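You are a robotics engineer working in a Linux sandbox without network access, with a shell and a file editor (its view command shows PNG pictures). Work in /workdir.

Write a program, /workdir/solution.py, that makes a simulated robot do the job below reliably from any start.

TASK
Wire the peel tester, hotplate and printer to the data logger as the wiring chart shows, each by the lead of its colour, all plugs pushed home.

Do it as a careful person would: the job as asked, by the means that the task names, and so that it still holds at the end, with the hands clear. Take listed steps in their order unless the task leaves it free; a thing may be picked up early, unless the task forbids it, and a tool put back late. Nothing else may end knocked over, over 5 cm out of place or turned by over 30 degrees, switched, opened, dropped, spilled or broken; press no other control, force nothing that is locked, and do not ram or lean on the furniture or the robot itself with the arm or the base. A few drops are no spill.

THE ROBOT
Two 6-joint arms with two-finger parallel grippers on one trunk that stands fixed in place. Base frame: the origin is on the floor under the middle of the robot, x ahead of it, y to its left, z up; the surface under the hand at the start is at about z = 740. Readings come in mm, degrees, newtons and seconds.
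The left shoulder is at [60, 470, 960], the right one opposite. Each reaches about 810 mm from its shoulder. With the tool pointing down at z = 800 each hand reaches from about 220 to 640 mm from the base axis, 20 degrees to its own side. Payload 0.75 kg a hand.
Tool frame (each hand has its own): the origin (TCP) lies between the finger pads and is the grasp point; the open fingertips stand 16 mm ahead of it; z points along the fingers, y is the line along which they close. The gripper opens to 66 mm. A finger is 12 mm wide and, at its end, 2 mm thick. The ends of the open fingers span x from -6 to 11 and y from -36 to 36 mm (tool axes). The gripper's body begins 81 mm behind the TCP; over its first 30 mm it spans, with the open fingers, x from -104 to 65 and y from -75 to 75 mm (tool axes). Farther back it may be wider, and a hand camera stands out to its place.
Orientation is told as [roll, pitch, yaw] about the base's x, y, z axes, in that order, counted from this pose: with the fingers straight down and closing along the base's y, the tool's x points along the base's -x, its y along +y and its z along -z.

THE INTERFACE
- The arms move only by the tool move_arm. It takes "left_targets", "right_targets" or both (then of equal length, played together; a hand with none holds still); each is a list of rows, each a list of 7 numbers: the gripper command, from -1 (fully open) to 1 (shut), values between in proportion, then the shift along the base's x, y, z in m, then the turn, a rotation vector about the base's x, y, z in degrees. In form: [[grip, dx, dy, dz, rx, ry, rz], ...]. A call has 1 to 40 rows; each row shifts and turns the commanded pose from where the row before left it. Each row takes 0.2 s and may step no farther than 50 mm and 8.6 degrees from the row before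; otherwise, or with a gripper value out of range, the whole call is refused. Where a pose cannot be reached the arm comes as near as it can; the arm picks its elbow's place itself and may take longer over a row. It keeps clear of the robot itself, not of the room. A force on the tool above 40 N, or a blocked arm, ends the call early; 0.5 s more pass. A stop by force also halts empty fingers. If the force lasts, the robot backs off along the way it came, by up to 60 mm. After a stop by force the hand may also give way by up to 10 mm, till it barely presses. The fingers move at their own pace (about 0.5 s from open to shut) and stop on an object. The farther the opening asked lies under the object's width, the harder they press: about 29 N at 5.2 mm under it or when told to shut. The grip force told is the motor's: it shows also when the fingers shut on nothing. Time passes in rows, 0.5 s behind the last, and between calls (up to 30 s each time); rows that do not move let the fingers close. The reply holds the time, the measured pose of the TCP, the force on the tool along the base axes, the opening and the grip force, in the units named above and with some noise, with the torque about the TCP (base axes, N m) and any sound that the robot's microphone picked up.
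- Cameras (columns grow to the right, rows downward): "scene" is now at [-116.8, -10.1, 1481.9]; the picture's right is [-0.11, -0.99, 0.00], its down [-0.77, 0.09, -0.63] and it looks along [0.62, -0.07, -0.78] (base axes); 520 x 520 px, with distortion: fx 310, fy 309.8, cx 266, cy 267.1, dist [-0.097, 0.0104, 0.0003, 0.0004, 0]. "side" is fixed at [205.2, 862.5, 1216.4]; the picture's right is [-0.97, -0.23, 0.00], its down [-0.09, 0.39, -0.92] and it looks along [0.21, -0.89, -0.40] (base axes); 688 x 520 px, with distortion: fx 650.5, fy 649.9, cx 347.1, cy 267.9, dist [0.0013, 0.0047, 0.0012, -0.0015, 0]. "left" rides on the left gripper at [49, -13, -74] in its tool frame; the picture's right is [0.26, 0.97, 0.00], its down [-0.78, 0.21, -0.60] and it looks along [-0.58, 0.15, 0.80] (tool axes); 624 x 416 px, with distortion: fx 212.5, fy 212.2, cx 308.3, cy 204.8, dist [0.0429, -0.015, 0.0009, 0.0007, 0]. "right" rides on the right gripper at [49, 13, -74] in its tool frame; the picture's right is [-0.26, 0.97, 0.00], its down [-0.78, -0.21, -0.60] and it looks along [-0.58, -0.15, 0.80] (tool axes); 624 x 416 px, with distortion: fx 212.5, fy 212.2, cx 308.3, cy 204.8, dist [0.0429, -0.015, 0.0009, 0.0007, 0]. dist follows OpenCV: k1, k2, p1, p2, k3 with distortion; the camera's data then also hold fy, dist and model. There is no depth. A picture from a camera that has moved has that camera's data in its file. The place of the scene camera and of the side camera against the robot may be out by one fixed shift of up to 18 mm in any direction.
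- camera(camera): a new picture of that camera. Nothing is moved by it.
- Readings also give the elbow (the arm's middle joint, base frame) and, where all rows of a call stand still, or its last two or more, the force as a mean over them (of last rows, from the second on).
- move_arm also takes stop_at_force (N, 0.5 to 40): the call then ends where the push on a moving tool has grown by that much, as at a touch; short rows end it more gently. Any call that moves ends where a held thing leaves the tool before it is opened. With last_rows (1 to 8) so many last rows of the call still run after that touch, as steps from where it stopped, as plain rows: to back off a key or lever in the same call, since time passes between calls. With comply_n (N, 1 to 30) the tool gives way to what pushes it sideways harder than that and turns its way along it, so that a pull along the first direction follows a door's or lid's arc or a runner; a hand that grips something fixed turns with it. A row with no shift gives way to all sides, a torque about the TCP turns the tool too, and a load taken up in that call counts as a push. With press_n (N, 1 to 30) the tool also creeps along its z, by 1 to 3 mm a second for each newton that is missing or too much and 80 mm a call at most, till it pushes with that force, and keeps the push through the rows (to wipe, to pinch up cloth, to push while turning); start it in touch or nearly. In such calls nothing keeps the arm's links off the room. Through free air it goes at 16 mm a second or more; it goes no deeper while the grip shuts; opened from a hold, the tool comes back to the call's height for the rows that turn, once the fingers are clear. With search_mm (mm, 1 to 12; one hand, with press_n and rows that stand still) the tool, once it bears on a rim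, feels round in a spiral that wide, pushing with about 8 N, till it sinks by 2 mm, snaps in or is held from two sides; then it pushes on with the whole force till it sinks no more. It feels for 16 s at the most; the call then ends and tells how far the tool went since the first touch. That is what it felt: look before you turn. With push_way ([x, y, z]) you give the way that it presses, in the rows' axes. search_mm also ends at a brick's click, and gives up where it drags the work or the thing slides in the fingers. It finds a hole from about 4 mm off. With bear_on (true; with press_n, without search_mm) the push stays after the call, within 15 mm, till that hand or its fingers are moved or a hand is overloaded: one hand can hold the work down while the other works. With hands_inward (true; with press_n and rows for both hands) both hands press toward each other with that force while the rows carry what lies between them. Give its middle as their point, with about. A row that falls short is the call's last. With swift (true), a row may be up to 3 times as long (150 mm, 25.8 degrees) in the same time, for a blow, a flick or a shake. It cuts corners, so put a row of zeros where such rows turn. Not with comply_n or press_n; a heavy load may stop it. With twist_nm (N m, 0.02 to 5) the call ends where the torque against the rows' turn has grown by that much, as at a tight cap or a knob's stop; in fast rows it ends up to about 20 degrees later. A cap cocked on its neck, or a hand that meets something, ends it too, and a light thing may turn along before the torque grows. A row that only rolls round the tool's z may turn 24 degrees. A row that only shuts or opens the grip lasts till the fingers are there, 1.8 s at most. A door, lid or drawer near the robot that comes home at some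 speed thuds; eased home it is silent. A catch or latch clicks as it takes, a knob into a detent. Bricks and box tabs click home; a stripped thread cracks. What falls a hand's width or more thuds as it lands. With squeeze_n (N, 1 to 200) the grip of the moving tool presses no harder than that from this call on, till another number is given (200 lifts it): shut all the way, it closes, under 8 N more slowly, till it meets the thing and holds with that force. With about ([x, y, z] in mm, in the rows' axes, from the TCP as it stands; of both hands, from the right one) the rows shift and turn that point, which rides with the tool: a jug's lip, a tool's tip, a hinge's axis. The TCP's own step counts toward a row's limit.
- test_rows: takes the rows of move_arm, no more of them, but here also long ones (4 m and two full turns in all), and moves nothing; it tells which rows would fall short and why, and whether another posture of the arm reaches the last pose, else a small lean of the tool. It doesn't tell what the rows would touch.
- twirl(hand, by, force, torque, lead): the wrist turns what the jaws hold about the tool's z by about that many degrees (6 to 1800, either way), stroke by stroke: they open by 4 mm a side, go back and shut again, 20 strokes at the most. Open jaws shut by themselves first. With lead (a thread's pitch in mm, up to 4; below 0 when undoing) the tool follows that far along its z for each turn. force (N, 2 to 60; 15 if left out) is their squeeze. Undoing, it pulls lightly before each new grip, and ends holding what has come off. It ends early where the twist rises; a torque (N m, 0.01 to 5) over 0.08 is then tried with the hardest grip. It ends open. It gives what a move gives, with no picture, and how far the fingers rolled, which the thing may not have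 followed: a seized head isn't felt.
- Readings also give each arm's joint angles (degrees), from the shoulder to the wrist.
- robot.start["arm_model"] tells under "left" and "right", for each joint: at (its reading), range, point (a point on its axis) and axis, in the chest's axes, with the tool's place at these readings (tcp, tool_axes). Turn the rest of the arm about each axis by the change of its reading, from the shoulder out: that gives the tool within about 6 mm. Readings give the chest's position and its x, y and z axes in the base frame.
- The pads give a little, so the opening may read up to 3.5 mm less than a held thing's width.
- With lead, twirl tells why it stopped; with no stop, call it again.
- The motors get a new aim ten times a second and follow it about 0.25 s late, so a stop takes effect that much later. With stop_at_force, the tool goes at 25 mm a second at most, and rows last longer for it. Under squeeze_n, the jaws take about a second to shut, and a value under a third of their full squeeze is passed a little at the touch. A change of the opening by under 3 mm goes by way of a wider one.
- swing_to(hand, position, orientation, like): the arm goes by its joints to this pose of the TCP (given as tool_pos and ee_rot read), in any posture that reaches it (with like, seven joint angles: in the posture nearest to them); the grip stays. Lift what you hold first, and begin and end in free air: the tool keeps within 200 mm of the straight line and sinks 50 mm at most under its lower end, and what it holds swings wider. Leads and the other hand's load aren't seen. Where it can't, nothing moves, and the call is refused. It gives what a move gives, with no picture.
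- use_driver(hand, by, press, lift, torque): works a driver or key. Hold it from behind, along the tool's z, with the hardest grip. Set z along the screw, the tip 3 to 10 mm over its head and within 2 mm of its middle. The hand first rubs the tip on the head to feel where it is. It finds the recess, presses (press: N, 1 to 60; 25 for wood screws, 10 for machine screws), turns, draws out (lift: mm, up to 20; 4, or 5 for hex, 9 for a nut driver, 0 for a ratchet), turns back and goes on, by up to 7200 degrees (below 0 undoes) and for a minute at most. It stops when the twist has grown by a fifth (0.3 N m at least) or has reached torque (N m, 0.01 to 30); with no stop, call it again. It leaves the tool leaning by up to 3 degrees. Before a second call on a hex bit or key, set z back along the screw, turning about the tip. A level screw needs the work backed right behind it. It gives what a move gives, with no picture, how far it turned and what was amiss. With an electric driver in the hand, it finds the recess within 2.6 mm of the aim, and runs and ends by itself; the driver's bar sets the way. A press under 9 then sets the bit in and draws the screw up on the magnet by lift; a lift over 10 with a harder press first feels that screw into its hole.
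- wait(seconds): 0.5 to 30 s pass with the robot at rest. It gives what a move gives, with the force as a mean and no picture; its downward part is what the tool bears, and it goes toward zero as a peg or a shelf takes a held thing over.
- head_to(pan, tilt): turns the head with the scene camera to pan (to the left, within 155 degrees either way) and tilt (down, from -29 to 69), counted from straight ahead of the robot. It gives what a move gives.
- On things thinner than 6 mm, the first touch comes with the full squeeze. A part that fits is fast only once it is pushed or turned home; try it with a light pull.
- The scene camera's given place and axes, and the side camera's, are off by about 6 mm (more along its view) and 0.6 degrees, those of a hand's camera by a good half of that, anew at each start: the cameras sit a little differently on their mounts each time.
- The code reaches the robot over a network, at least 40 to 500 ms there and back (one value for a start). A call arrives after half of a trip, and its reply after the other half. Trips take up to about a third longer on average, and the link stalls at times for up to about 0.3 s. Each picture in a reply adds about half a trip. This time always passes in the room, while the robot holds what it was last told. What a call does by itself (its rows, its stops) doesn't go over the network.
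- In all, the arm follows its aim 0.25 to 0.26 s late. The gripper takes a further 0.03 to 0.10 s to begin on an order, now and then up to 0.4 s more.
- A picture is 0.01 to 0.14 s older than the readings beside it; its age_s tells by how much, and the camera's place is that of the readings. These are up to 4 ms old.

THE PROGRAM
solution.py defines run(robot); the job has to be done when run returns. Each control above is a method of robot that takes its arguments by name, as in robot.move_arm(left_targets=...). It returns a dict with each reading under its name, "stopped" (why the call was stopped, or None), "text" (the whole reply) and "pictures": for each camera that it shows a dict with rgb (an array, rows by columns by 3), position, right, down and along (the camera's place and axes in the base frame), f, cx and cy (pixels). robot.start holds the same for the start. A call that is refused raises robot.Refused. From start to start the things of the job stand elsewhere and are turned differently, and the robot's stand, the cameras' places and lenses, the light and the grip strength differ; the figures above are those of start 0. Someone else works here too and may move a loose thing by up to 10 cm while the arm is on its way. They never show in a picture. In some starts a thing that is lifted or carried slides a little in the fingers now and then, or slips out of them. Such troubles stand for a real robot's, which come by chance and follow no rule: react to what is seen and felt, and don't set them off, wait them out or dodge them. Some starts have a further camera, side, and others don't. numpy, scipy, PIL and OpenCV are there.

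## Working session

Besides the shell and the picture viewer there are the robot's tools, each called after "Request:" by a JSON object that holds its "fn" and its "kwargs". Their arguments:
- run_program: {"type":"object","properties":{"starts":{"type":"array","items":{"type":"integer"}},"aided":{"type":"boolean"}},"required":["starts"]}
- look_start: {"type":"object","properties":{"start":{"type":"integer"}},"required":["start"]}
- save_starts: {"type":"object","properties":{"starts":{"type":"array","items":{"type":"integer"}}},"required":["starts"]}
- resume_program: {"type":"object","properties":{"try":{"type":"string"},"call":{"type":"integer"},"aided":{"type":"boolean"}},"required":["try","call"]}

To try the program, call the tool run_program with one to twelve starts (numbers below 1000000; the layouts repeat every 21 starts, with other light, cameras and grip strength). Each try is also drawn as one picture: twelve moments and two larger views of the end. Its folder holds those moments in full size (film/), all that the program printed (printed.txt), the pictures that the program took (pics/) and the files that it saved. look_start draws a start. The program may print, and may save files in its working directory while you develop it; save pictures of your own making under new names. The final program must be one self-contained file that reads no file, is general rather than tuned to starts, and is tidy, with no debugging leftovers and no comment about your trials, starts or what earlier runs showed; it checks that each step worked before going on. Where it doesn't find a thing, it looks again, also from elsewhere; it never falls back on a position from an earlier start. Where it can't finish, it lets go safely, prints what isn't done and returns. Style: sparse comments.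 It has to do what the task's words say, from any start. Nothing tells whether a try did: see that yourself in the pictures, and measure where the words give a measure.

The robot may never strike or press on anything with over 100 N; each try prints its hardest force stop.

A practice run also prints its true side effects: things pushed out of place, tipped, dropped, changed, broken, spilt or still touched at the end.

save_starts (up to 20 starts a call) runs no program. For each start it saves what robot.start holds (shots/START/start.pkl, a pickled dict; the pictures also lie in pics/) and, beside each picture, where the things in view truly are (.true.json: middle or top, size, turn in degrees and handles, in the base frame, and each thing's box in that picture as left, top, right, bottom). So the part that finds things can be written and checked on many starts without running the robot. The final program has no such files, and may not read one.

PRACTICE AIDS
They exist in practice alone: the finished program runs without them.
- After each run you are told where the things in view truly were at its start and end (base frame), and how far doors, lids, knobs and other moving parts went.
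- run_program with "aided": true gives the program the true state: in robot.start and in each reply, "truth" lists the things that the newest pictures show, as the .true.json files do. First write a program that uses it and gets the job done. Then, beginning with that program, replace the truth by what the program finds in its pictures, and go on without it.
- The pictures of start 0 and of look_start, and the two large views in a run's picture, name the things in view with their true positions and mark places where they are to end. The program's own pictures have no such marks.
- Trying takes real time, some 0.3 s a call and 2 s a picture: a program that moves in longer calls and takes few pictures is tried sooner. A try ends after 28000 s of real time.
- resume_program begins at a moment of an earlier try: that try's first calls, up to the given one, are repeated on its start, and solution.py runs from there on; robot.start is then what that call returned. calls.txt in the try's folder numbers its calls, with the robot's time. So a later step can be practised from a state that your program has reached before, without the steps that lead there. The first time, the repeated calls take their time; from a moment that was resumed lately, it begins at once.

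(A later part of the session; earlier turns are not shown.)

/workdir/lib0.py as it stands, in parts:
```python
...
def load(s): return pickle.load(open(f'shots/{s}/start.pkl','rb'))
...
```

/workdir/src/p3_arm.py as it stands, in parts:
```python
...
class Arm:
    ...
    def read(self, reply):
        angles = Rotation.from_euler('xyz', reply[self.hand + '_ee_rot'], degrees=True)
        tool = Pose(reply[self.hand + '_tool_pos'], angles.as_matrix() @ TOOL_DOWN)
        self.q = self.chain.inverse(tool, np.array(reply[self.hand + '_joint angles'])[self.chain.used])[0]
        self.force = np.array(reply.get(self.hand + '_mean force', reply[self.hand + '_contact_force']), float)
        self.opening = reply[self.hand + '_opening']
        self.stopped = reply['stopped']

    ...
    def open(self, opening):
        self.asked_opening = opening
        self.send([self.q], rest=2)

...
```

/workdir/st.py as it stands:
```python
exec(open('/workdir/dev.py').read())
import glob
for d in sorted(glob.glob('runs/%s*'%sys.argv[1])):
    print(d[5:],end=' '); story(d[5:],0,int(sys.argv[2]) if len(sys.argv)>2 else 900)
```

Request:
{"fn": "run_program", "kwargs": {"starts": [244,245,246,247,248,249,250,251,252,255,257,258]}}

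```text
start 244: the program ran to its end; ended at 1417 s after 746 calls; force stops 0; side effects: none; picture: runs/034_start244/film.png
truly, at the start (base frame, mm): red lead middle [368.0, 115.0, 743.0]; red plug middle [352.0, 267.0, 746.0], turned -2.0 degrees; red plug middle [395.0, 263.0, 746.0], turned -5.0 degrees; blue lead middle [343.0, -207.0, 742.0]; blue plug middle [267.0, -349.0, 746.0], turned 156.0 degrees; blue plug middle [309.0, -345.0, 746.0], turned 152.0 degrees; black lead middle [493.0, 157.0, 742.0]; black plug middle [461.0, 303.0, 746.0], turned 5.0 degrees; black plug middle [501.0, 307.0, 746.0], turned 5.0 degrees; yellow lead middle [341.0, 225.0, 742.0]; yellow plug middle [377.0, 374.0, 746.0], turned -17.0 degrees; yellow plug middle [413.0, 356.0, 746.0], turned -17.0 degrees; orange lead middle [505.0, -228.0, 742.0]; orange plug middle [460.0, -358.0, 746.0], turned 149.0 degrees; orange plug middle [494.0, -379.0, 746.0], turned 149.0 degrees; green lead middle [396.0, -144.0, 744.0]
truly, at the end (base frame, mm): red lead middle [451.0, 160.0, 760.0]; red plug middle [523.0, 330.0, 776.0], turned -89.0 degrees; red plug middle [523.0, 63.0, 776.0], turned -90.0 degrees; blue lead middle [426.0, 162.0, 762.0]; blue plug middle [523.0, 105.0, 776.0], turned -90.0 degrees; blue plug middle [523.0, 270.0, 776.0], turned -90.0 degrees; black lead middle [452.0, 118.0, 757.0]; black plug middle [521.0, 210.0, 776.0], turned -91.0 degrees; black plug middle [521.0, -20.0, 776.0], turned -92.0 degrees; yellow lead middle [442.0, -70.0, 776.0]; yellow plug middle [523.0, 21.0, 776.0], turned -90.0 degrees; yellow plug middle [523.0, -198.0, 776.0], turned 27.0 degrees; orange lead middle [496.0, -122.0, 756.0];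 orange plug middle [521.0, -262.0, 776.0], turned -91.0 degrees; orange plug middle [520.0, -63.0, 777.0], turned -91.0 degrees; green lead middle [391.0, -241.0, 754.0]
missing []

start 245: the program ran to its end; ended at 1757 s after 811 calls; force stops 0; side effects: none; picture: runs/034_start245/film.png
truly, at the start (base frame, mm): red lead middle [451.0, 162.0, 743.0]; red plug middle [425.0, 311.0, 746.0], turned 3.0 degrees; red plug middle [465.0, 313.0, 746.0], turned 3.0 degrees; blue lead middle [388.0, -353.0, 742.0]; blue plug middle [397.0, -505.0, 746.0], turned -169.0 degrees; blue plug middle [436.0, -497.0, 746.0], turned -169.0 degrees; black lead middle [487.0, 91.0, 742.0]; black plug middle [444.0, 234.0, 746.0], turned 9.0 degrees; black plug middle [483.0, 240.0, 746.0], turned 9.0 degrees; yellow lead middle [320.0, 148.0, 742.0]; yellow plug middle [297.0, 297.0, 746.0], turned 1.0 degrees; yellow plug middle [337.0, 298.0, 746.0], turned 1.0 degrees; orange lead middle [406.0, -170.0, 743.0]; orange plug middle [435.0, -316.0, 746.0], turned -168.0 degrees; orange plug middle [473.0, -303.0, 746.0], turned -161.0 degrees; green lead middle [354.0, -178.0, 744.0]
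truly, at the end (base frame, mm): red lead middle [446.0, 71.0, 763.0]; red plug middle [523.0, 230.0, 776.0], turned -90.0 degrees; red plug middle [523.0, -37.0, 776.0], turned -90.0 degrees; blue lead middle [479.0, -20.0, 771.0]; blue plug middle [522.0, 5.0, 775.0], turned -88.0 degrees; blue plug middle [523.0, 169.0, 776.0], turned -88.0 degrees; black lead middle [437.0, -13.0, 760.0]; black plug middle [520.0, -121.0, 775.0], turned 89.0 degrees; black plug middle [521.0, 110.0, 776.0], turned -90.0 degrees; yellow lead middle [470.0, -217.0, 757.0]; yellow plug middle [523.0, -79.0, 776.0], turned -91.0 degrees; yellow plug middle [523.0, -298.0, 776.0], turned -90.0 degrees; orange lead middle [464.0, -221.0, 769.0]; orange plug middle [520.0, -163.0, 775.0], turned -90.0 degrees; orange plug middle [521.0, -362.0, 776.0], turned -91.0 degrees; green lead middle [470.0, -294.0, 773.0]
missing []

start 246: the program ran to its end; ended at 1180 s after 590 calls; force stops 0; side effects: none; picture: runs/034_start246/film.png
truly, at the start (base frame, mm): red lead middle [417.0, 273.0, 742.0]; red plug middle [387.0, 421.0, 746.0], turned 7.0 degrees; red plug middle [427.0, 425.0, 746.0], turned 5.0 degrees; blue lead middle [272.0, -59.0, 742.0]; blue plug middle [274.0, -211.0, 746.0], turned -172.0 degrees; blue plug middle [313.0, -205.0, 746.0], turned -172.0 degrees; black lead middle [492.0, 150.0, 742.0]; black plug middle [451.0, 294.0, 746.0], turned 14.0 degrees; black plug middle [488.0, 299.0, 746.0], turned 9.0 degrees; yellow lead middle [317.0, 219.0, 742.0]; yellow plug middle [266.0, 361.0, 746.0], turned 12.0 degrees; yellow plug middle [305.0, 370.0, 746.0], turned 12.0 degrees; orange lead middle [481.0, 5.0, 745.0];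 orange plug middle [437.0, -133.0, 746.0], turned 163.0 degrees; orange plug middle [475.0, -144.0, 746.0], turned 163.0 degrees; green lead middle [429.0, -130.0, 742.0]
truly, at the end (base frame, mm): red lead middle [453.0, 227.0, 756.0]; red plug middle [523.0, 380.0, 776.0], turned -89.0 degrees; red plug middle [523.0, 113.0, 776.0], turned -90.0 degrees; blue lead middle [414.0, 207.0, 757.0]; blue plug middle [523.0, 155.0, 776.0], turned -90.0 degrees; blue plug middle [523.0, 320.0, 776.0], turned -89.0 degrees; black lead middle [464.0, 101.0, 757.0]; black plug middle [520.0, 260.0, 776.0], turned -89.0 degrees; black plug middle [521.0, 29.0, 776.0], turned -90.0 degrees; yellow lead middle [450.0, -61.0, 757.0]; yellow plug middle [523.0, 71.0, 776.0], turned -90.0 degrees; yellow plug middle [523.0, -148.0, 776.0], turned 8.0 degrees; orange lead middle [480.0, -49.0, 757.0]; orange plug middle [521.0, -212.0, 776.0], turned -90.0 degrees; orange plug middle [520.0, -13.0, 775.0], turned -90.0 degrees; green lead middle [476.0, -146.0, 756.0]
missing []

start 247: the program ran to its end; ended at 2933 s after 1387 calls; force stops 0; side effects: none; picture: runs/034_start247/film.png
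truly, at the start (base frame, mm): red lead middle [341.0, 102.0, 742.0]; red plug middle [354.0, 253.0, 746.0], turned -12.0 degrees; red plug middle [393.0, 245.0, 746.0], turned -12.0 degrees; blue lead middle [345.0, -104.0, 743.0]; blue plug middle [277.0, -226.0, 746.0], turned 172.0 degrees; blue plug middle [308.0, -259.0, 746.0], turned 158.0 degrees; black lead middle [472.0, 245.0, 742.0]; black plug middle [455.0, 393.0, 746.0], turned -1.0 degrees; black plug middle [495.0, 393.0, 746.0], turned -1.0 degrees; yellow lead middle [300.0, 292.0, 742.0]; yellow plug middle [365.0, 429.0, 746.0], turned -33.0 degrees; yellow plug middle [399.0, 407.0, 746.0], turned -33.0 degrees; orange lead middle [411.0, -145.0, 743.0]; orange plug middle [441.0, -292.0, 746.0], turned -159.0 degrees; orange plug middle [478.0, -277.0, 746.0], turned -158.0 degrees; green lead middle [454.0, -219.0, 747.0]
truly, at the end (base frame, mm): red lead middle [390.0, 246.0, 758.0]; red plug middle [523.0, 380.0, 776.0], turned -90.0 degrees; red plug middle [523.0, 113.0, 776.0], turned -89.0 degrees; blue lead middle [476.0, 162.0, 767.0]; blue plug middle [523.0, 155.0, 776.0], turned -90.0 degrees; blue plug middle [523.0, 320.0, 776.0], turned 109.0 degrees; black lead middle [456.0, 136.0, 759.0]; black plug middle [521.0, 260.0, 776.0], turned -89.0 degrees; black plug middle [521.0, 29.0, 776.0], turned -89.0 degrees; yellow lead middle [428.0, -41.0, 756.0]; yellow plug middle [523.0, 71.0, 776.0], turned -89.0 degrees; yellow plug middle [523.0, -148.0, 776.0], turned -90.0 degrees; orange lead middle [468.0, -47.0, 758.0]; orange plug middle [520.0, -13.0, 775.0], turned -88.0 degrees; orange plug middle [521.0, -212.0, 776.0], turned -75.0 degrees; green lead middle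 [394.0, -182.0, 757.0]
missing []

start 248: the program ran to its end; ended at 1354 s after 743 calls; force stops 0; side effects: none; picture: runs/034_start248/film.png
truly, at the start (base frame, mm): red lead middle [351.0, 217.0, 743.0]; red plug middle [388.0, 362.0, 746.0], turned -21.0 degrees; red plug middle [425.0, 347.0, 746.0], turned -21.0 degrees; blue lead middle [313.0, -273.0, 742.0]; blue plug middle [298.0, -424.0, 746.0], turned -178.0 degrees; blue plug middle [338.0, -423.0, 746.0], turned -178.0 degrees; black lead middle [355.0, 90.0, 742.0]; black plug middle [388.0, 236.0, 746.0], turned -21.0 degrees; black plug middle [426.0, 221.0, 746.0], turned -21.0 degrees; yellow lead middle [240.0, 77.0, 742.0]; yellow plug middle [206.0, 225.0, 746.0], turned 5.0 degrees; yellow plug middle [246.0, 229.0, 746.0], turned 5.0 degrees; orange lead middle [397.0, -108.0, 742.0]; orange plug middle [364.0, -254.0, 747.0], turned 175.0 degrees; orange plug middle [404.0, -257.0, 746.0], turned 175.0 degrees; green lead middle [369.0, -277.0, 745.0]
truly, at the end (base frame, mm): red lead middle [358.0, 196.0, 759.0]; red plug middle [473.0, 330.0, 776.0], turned -90.0 degrees; red plug middle [473.0, 63.0, 776.0], turned -91.0 degrees; blue lead middle [345.0, 156.0, 755.0]; blue plug middle [473.0, 105.0, 776.0], turned -90.0 degrees; blue plug middle [473.0, 270.0, 776.0], turned -89.0 degrees; black lead middle [334.0, 91.0, 753.0]; black plug middle [469.0, 209.0, 776.0], turned -88.0 degrees; black plug middle [470.0, -20.0, 776.0], turned -92.0 degrees; yellow lead middle [365.0, -86.0, 756.0]; yellow plug middle [473.0, -198.0, 776.0], turned -91.0 degrees; yellow plug middle [473.0, 21.0, 776.0], turned -90.0 degrees; orange lead middle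 [335.0, -157.0, 753.0]; orange plug middle [471.0, -262.0, 776.0], turned -90.0 degrees; orange plug middle [471.0, -63.0, 776.0], turned -89.0 degrees; green lead middle [420.0, -190.0, 778.0]
missing []

start 249: the program ran to its end; ended at 873 s after 525 calls; force stops 0; side effects: none; picture: runs/034_start249/film.png
truly, at the start (base frame, mm): red lead middle [394.0, 57.0, 742.0]; red plug middle [347.0, 200.0, 746.0], turned 11.0 degrees; red plug middle [386.0, 208.0, 746.0], turned 11.0 degrees; blue lead middle [300.0, -74.0, 743.0]; blue plug middle [283.0, -225.0, 746.0], turned -172.0 degrees; blue plug middle [325.0, -224.0, 746.0], turned 179.0 degrees; black lead middle [483.0, 221.0, 742.0]; black plug middle [437.0, 363.0, 746.0], turned 10.0 degrees; black plug middle [476.0, 370.0, 746.0], turned 10.0 degrees; yellow lead middle [336.0, 202.0, 743.0]; yellow plug middle [267.0, 337.0, 746.0], turned 20.0 degrees; yellow plug middle [304.0, 350.0, 746.0], turned 20.0 degrees; orange lead middle [441.0, -227.0, 742.0]; orange plug middle [449.0, -377.0, 746.0], turned -169.0 degrees; orange plug middle [489.0, -369.0, 746.0], turned -169.0 degrees; green lead middle [343.0, -182.0, 742.0]
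truly, at the end (base frame, mm): red lead middle [439.0, 143.0, 765.0]; red plug middle [523.0, 330.0, 776.0], turned -89.0 degrees; red plug middle [523.0, 63.0, 776.0], turned -90.0 degrees; blue lead middle [426.0, 126.0, 763.0]; blue plug middle [523.0, 270.0, 776.0], turned -90.0 degrees; blue plug middle [523.0, 105.0, 776.0], turned -90.0 degrees; black lead middle [445.0, 84.0, 760.0]; black plug middle [521.0, 210.0, 776.0], turned -90.0 degrees; black plug middle [521.0, -21.0, 776.0], turned -91.0 degrees; yellow lead middle [461.0, -17.0, 769.0]; yellow plug middle [523.0, 21.0, 776.0], turned -90.0 degrees; yellow plug middle [523.0, -198.0, 776.0], turned -45.0 degrees; orange lead middle [487.0, -115.0, 753.0]; orange plug middle [521.0, -262.0, 776.0], turned -91.0 degrees; orange plug middle [521.0, -63.0, 776.0], turned -90.0 degrees; green lead middle [391.0, -239.0, 755.0]
missing []

start 250: the program ran to its end; ended at 1138 s after 593 calls; force stops 0; side effects: none; picture: runs/034_start250/film.png
truly, at the start (base frame, mm): red lead middle [424.0, 200.0, 742.0]; red plug middle [372.0, 330.0, 746.0], turned 33.0 degrees; red plug middle [406.0, 352.0, 746.0], turned 33.0 degrees; blue lead middle [271.0, -193.0, 742.0]; blue plug middle [277.0, -345.0, 746.0], turned -170.0 degrees; blue plug middle [316.0, -338.0, 746.0], turned -170.0 degrees; black lead middle [487.0, 230.0, 742.0]; black plug middle [468.0, 375.0, 746.0], turned 7.0 degrees; black plug middle [508.0, 380.0, 746.0], turned 7.0 degrees; yellow lead middle [316.0, 106.0, 742.0]; yellow plug middle [285.0, 254.0, 746.0], turned 4.0 degrees; yellow plug middle [325.0, 257.0, 746.0], turned 4.0 degrees; orange lead middle [494.0, -179.0, 742.0];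 orange plug middle [459.0, -319.0, 746.0], turned 163.0 degrees; orange plug middle [497.0, -331.0, 746.0], turned 163.0 degrees; green lead middle [407.0, -88.0, 742.0]
truly, at the end (base frame, mm): red lead middle [403.0, 205.0, 756.0]; red plug middle [523.0, 330.0, 776.0], turned -90.0 degrees; red plug middle [523.0, 63.0, 776.0], turned -91.0 degrees; blue lead middle [406.0, 163.0, 752.0]; blue plug middle [523.0, 105.0, 776.0], turned -90.0 degrees; blue plug middle [523.0, 270.0, 776.0], turned -89.0 degrees; black lead middle [410.0, 102.0, 759.0]; black plug middle [521.0, 210.0, 776.0], turned -90.0 degrees; black plug middle [520.0, -21.0, 776.0], turned -92.0 degrees; yellow lead middle [415.0, -86.0, 755.0]; yellow plug middle [523.0, -198.0, 776.0], turned -91.0 degrees; yellow plug middle [523.0, 21.0, 776.0], turned -90.0 degrees; orange lead middle [470.0, -128.0, 760.0]; orange plug middle [521.0, -262.0, 776.0], turned -90.0 degrees; orange plug middle [521.0, -63.0, 776.0], turned -90.0 degrees; green lead middle [390.0, -239.0, 756.0]
missing []

start 251: the program ran to its end; ended at 1764 s after 853 calls; force stops 3, the hardest at 41 N; side effects: none; picture: runs/034_start251/film.png
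truly, at the start (base frame, mm): red lead middle [491.0, 319.0, 743.0]; red plug middle [455.0, 461.0, 746.0], turned 14.0 degrees; red plug middle [494.0, 471.0, 746.0], turned 14.0 degrees; blue lead middle [354.0, -17.0, 742.0]; blue plug middle [274.0, -146.0, 746.0], turned 156.0 degrees; blue plug middle [311.0, -163.0, 746.0], turned 156.0 degrees; black lead middle [393.0, 218.0, 742.0]; black plug middle [439.0, 360.0, 746.0], turned -26.0 degrees; black plug middle [475.0, 343.0, 746.0], turned -26.0 degrees; yellow lead middle [267.0, 248.0, 742.0]; yellow plug middle [255.0, 399.0, 746.0], turned -3.0 degrees; yellow plug middle [295.0, 397.0, 746.0], turned -3.0 degrees; orange lead middle [476.0, -40.0, 742.0]; orange plug middle [457.0, -183.0, 746.0], turned 169.0 degrees; orange plug middle [496.0, -190.0, 746.0], turned 169.0 degrees; green lead middle [341.0, -141.0, 746.0]
truly, at the end (base frame, mm): red lead middle [407.0, 257.0, 757.0]; red plug middle [523.0, 430.0, 776.0], turned -89.0 degrees; red plug middle [523.0, 163.0, 776.0], turned -100.0 degrees; blue lead middle [436.0, 227.0, 764.0]; blue plug middle [523.0, 205.0, 776.0], turned -89.0 degrees; blue plug middle [523.0, 370.0, 776.0], turned 90.0 degrees; black lead middle [389.0, 204.0, 754.0]; black plug middle [521.0, 310.0, 776.0], turned -90.0 degrees; black plug middle [521.0, 79.0, 776.0], turned -90.0 degrees; yellow lead middle [471.0, -16.0, 768.0]; yellow plug middle [523.0, 121.0, 776.0], turned -90.0 degrees; yellow plug middle [523.0, -98.0, 776.0], turned -90.0 degrees; orange lead middle [479.0, -17.0, 750.0]; orange plug middle [521.0, -162.0, 776.0], turned -90.0 degrees; orange plug middle [520.0, 38.0, 775.0], turned -90.0 degrees; green lead middle [468.0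, -58.0, 770.0]
missing []

start 252: the program ran to its end; ended at 1228 s after 708 calls; force stops 1, the hardest at 40 N; side effects: none; picture: runs/034_start252/film.png
truly, at the start (base frame, mm): red lead middle [424.0, 189.0, 743.0]; red plug middle [358.0, 323.0, 746.0], turned 11.0 degrees; red plug middle [391.0, 336.0, 746.0], turned 24.0 degrees; blue lead middle [258.0, -213.0, 742.0]; blue plug middle [267.0, -365.0, 746.0], turned -169.0 degrees; blue plug middle [307.0, -357.0, 746.0], turned -169.0 degrees; black lead middle [431.0, 202.0, 745.0]; black plug middle [435.0, 355.0, 746.0], turned -6.0 degrees; black plug middle [476.0, 341.0, 746.0], turned -4.0 degrees; yellow lead middle [316.0, 112.0, 742.0]; yellow plug middle [265.0, 255.0, 746.0], turned 12.0 degrees; yellow plug middle [304.0, 263.0, 746.0], turned 12.0 degrees; orange lead middle [486.0, -189.0, 742.0]; orange plug middle [457.0, -335.0, 746.0], turned 176.0 degrees; orange plug middle [497.0, -338.0, 746.0], turned 176.0 degrees; green lead middle [418.0, -77.0, 742.0]
truly, at the end (base frame, mm): red lead middle [434.0, 173.0, 769.0]; red plug middle [523.0, 330.0, 776.0], turned -89.0 degrees; red plug middle [523.0, 63.0, 776.0], turned -90.0 degrees; blue lead middle [395.0, 177.0, 753.0]; blue plug middle [523.0, 105.0, 776.0], turned 90.0 degrees; blue plug middle [523.0, 270.0, 776.0], turned 90.0 degrees; black lead middle [435.0, 102.0, 761.0]; black plug middle [521.0, 209.0, 776.0], turned -88.0 degrees; black plug middle [520.0, -20.0, 776.0], turned -92.0 degrees; yellow lead middle [415.0, -101.0, 759.0]; yellow plug middle [523.0, 21.0, 776.0], turned -90.0 degrees; yellow plug middle [523.0, -198.0, 776.0], turned -90.0 degrees; orange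 lead middle [472.0, -254.0, 769.0]; orange plug middle [520.0, -264.0, 776.0], turned -85.0 degrees; orange plug middle [520.0, -64.0, 776.0], turned -87.0 degrees; green lead middle [414.0, -237.0, 754.0]
missing []

start 255: the program ran to its end; ended at 1520 s after 773 calls; force stops 1, the hardest at 40 N; side effects: none; picture: runs/034_start255/film.png
truly, at the start (base frame, mm): red lead middle [458.0, 63.0, 742.0]; red plug middle [416.0, 209.0, 746.0], turned 9.0 degrees; red plug middle [455.0, 215.0, 746.0], turned 9.0 degrees; blue lead middle [315.0, -63.0, 743.0]; blue plug middle [286.0, -212.0, 746.0], turned 170.0 degrees; blue plug middle [326.0, -214.0, 746.0], turned -180.0 degrees; black lead middle [470.0, 176.0, 743.0]; black plug middle [434.0, 324.0, 746.0], turned -6.0 degrees; black plug middle [474.0, 319.0, 746.0], turned -6.0 degrees; yellow lead middle [294.0, 168.0, 744.0]; yellow plug middle [258.0, 315.0, 746.0], turned 6.0 degrees; yellow plug middle [297.0, 319.0, 746.0], turned 3.0 degrees; orange lead middle [399.0, -67.0, 742.0]; orange plug middle [422.0, -214.0, 746.0], turned -169.0 degrees; orange plug middle [460.0, -205.0, 746.0], turned -159.0 degrees; green lead middle [278.0, -221.0, 743.0]
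truly, at the end (base frame, mm): red lead middle [391.0, 188.0, 753.0]; red plug middle [523.0, 330.0, 776.0], turned -90.0 degrees; red plug middle [523.0, 63.0, 776.0], turned -90.0 degrees; blue lead middle [452.0, 101.0, 766.0]; blue plug middle [523.0, 105.0, 776.0], turned -90.0 degrees; blue plug middle [523.0, 270.0, 776.0], turned -89.0 degrees; black lead middle [431.0, 76.0, 763.0]; black plug middle [521.0, 209.0, 776.0], turned -88.0 degrees; black plug middle [520.0, -20.0, 776.0], turned -92.0 degrees; yellow lead middle [443.0, -84.0, 774.0]; yellow plug middle [523.0, 21.0, 776.0], turned -89.0 degrees; yellow plug middle [523.0, -198.0, 776.0], turned -77.0 degrees; orange lead middle [382.0, -150.0, 753.0]; orange plug middle [521.0, -262.0, 776.0], turned -90.0 degrees; orange plug middle [521.0, -63.0, 776.0], turned -90.0 degrees; green lead middle [481.0, -201.0, 776.0]
missing []

start 257: the program ran to its end; ended at 949 s after 549 calls; force stops 0; side effects: none; picture: runs/034_start257/film.png
truly, at the start (base frame, mm): red lead middle [332.0, 239.0, 742.0]; red plug middle [325.0, 390.0, 746.0], turned -5.0 degrees; red plug middle [365.0, 386.0, 746.0], turned -5.0 degrees; blue lead middle [297.0, -247.0, 742.0]; blue plug middle [363.0, -383.0, 746.0], turned -147.0 degrees; blue plug middle [396.0, -361.0, 746.0], turned -147.0 degrees; black lead middle [410.0, 173.0, 743.0]; black plug middle [408.0, 336.0, 746.0], turned -11.0 degrees; black plug middle [446.0, 297.0, 746.0], turned 12.0 degrees; yellow lead middle [244.0, 279.0, 742.0]; yellow plug middle [235.0, 431.0, 746.0], turned -4.0 degrees; yellow plug middle [275.0, 428.0, 746.0], turned -4.0 degrees; orange lead middle [401.0, -8.0, 743.0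]; orange plug middle [376.0, -155.0, 746.0], turned 179.0 degrees; orange plug middle [416.0, -156.0, 746.0], turned 179.0 degrees; green lead middle [352.0, -137.0, 742.0]
truly, at the end (base frame, mm): red lead middle [344.0, 251.0, 756.0]; red plug middle [473.0, 380.0, 776.0], turned -89.0 degrees; red plug middle [473.0, 113.0, 776.0], turned -90.0 degrees; blue lead middle [332.0, 219.0, 753.0]; blue plug middle [473.0, 155.0, 776.0], turned -90.0 degrees; blue plug middle [473.0, 320.0, 776.0], turned -89.0 degrees; black lead middle [373.0, 123.0, 757.0]; black plug middle [471.0, 29.0, 776.0], turned -91.0 degrees; black plug middle [471.0, 260.0, 776.0], turned -89.0 degrees; yellow lead middle [348.0, -39.0, 766.0]; yellow plug middle [473.0, 71.0, 776.0], turned -90.0 degrees; yellow plug middle [473.0, -148.0, 776.0], turned 90.0 degrees; orange lead middle [372.0, -44.0, 757.0]; orange plug middle [471.0, -211.0, 776.0], turned -91.0 degrees; orange plug middle [471.0, -13.0, 776.0], turned -90.0 degrees; green lead middle [344.0, -203.0, 755.0]
missing []

start 258: the program ran to its end; ended at 866 s after 529 calls; force stops 0; side effects: none; picture: runs/034_start258/film.png
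truly, at the start (base frame, mm): red lead middle [253.0, 80.0, 743.0]; red plug middle [258.0, 232.0, 746.0], turned -10.0 degrees; red plug middle [298.0, 225.0, 746.0], turned -10.0 degrees; blue lead middle [270.0, -115.0, 742.0]; blue plug middle [258.0, -267.0, 746.0], turned -177.0 degrees; blue plug middle [298.0, -265.0, 746.0], turned -177.0 degrees; black lead middle [417.0, 72.0, 745.0]; black plug middle [426.0, 219.0, 747.0], turned -14.0 degrees; black plug middle [469.0, 213.0, 746.0], turned -12.0 degrees; yellow lead middle [379.0, 180.0, 743.0]; yellow plug middle [312.0, 306.0, 746.0], turned 8.0 degrees; yellow plug middle [344.0, 335.0, 746.0], turned 23.0 degrees; orange lead middle [466.0, -77.0, 742.0]; orange plug middle [430.0, -218.0, 746.0], turned 166.0 degrees; orange plug middle [469.0, -228.0, 746.0], turned 166.0 degrees; green lead middle [380.0, -139.0, 743.0]
truly, at the end (base frame, mm): red lead middle [473.0, 172.0, 757.0]; red plug middle [523.0, 330.0, 776.0], turned -90.0 degrees; red plug middle [523.0, 63.0, 776.0], turned -90.0 degrees; blue lead middle [392.0, 191.0, 757.0]; blue plug middle [523.0, 105.0, 776.0], turned -90.0 degrees; blue plug middle [523.0, 270.0, 776.0], turned -89.0 degrees; black lead middle [452.0, 51.0, 756.0]; black plug middle [521.0, 210.0, 776.0], turned -89.0 degrees; black plug middle [521.0, -21.0, 776.0], turned -89.0 degrees; yellow lead middle [448.0, -69.0, 754.0]; yellow plug middle [523.0, 21.0, 776.0], turned -90.0 degrees; yellow plug middle [523.0, -198.0, 776.0], turned -91.0 degrees; orange lead middle [393.0, -180.0, 752.0]; orange plug middle [521.0, -262.0, 775.0], turned -90.0 degrees; orange plug middle [520.0, -63.0, 776.0], turned -89.0 degrees; green lead middle [391.0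, -229.0, 754.0]
missing []
```

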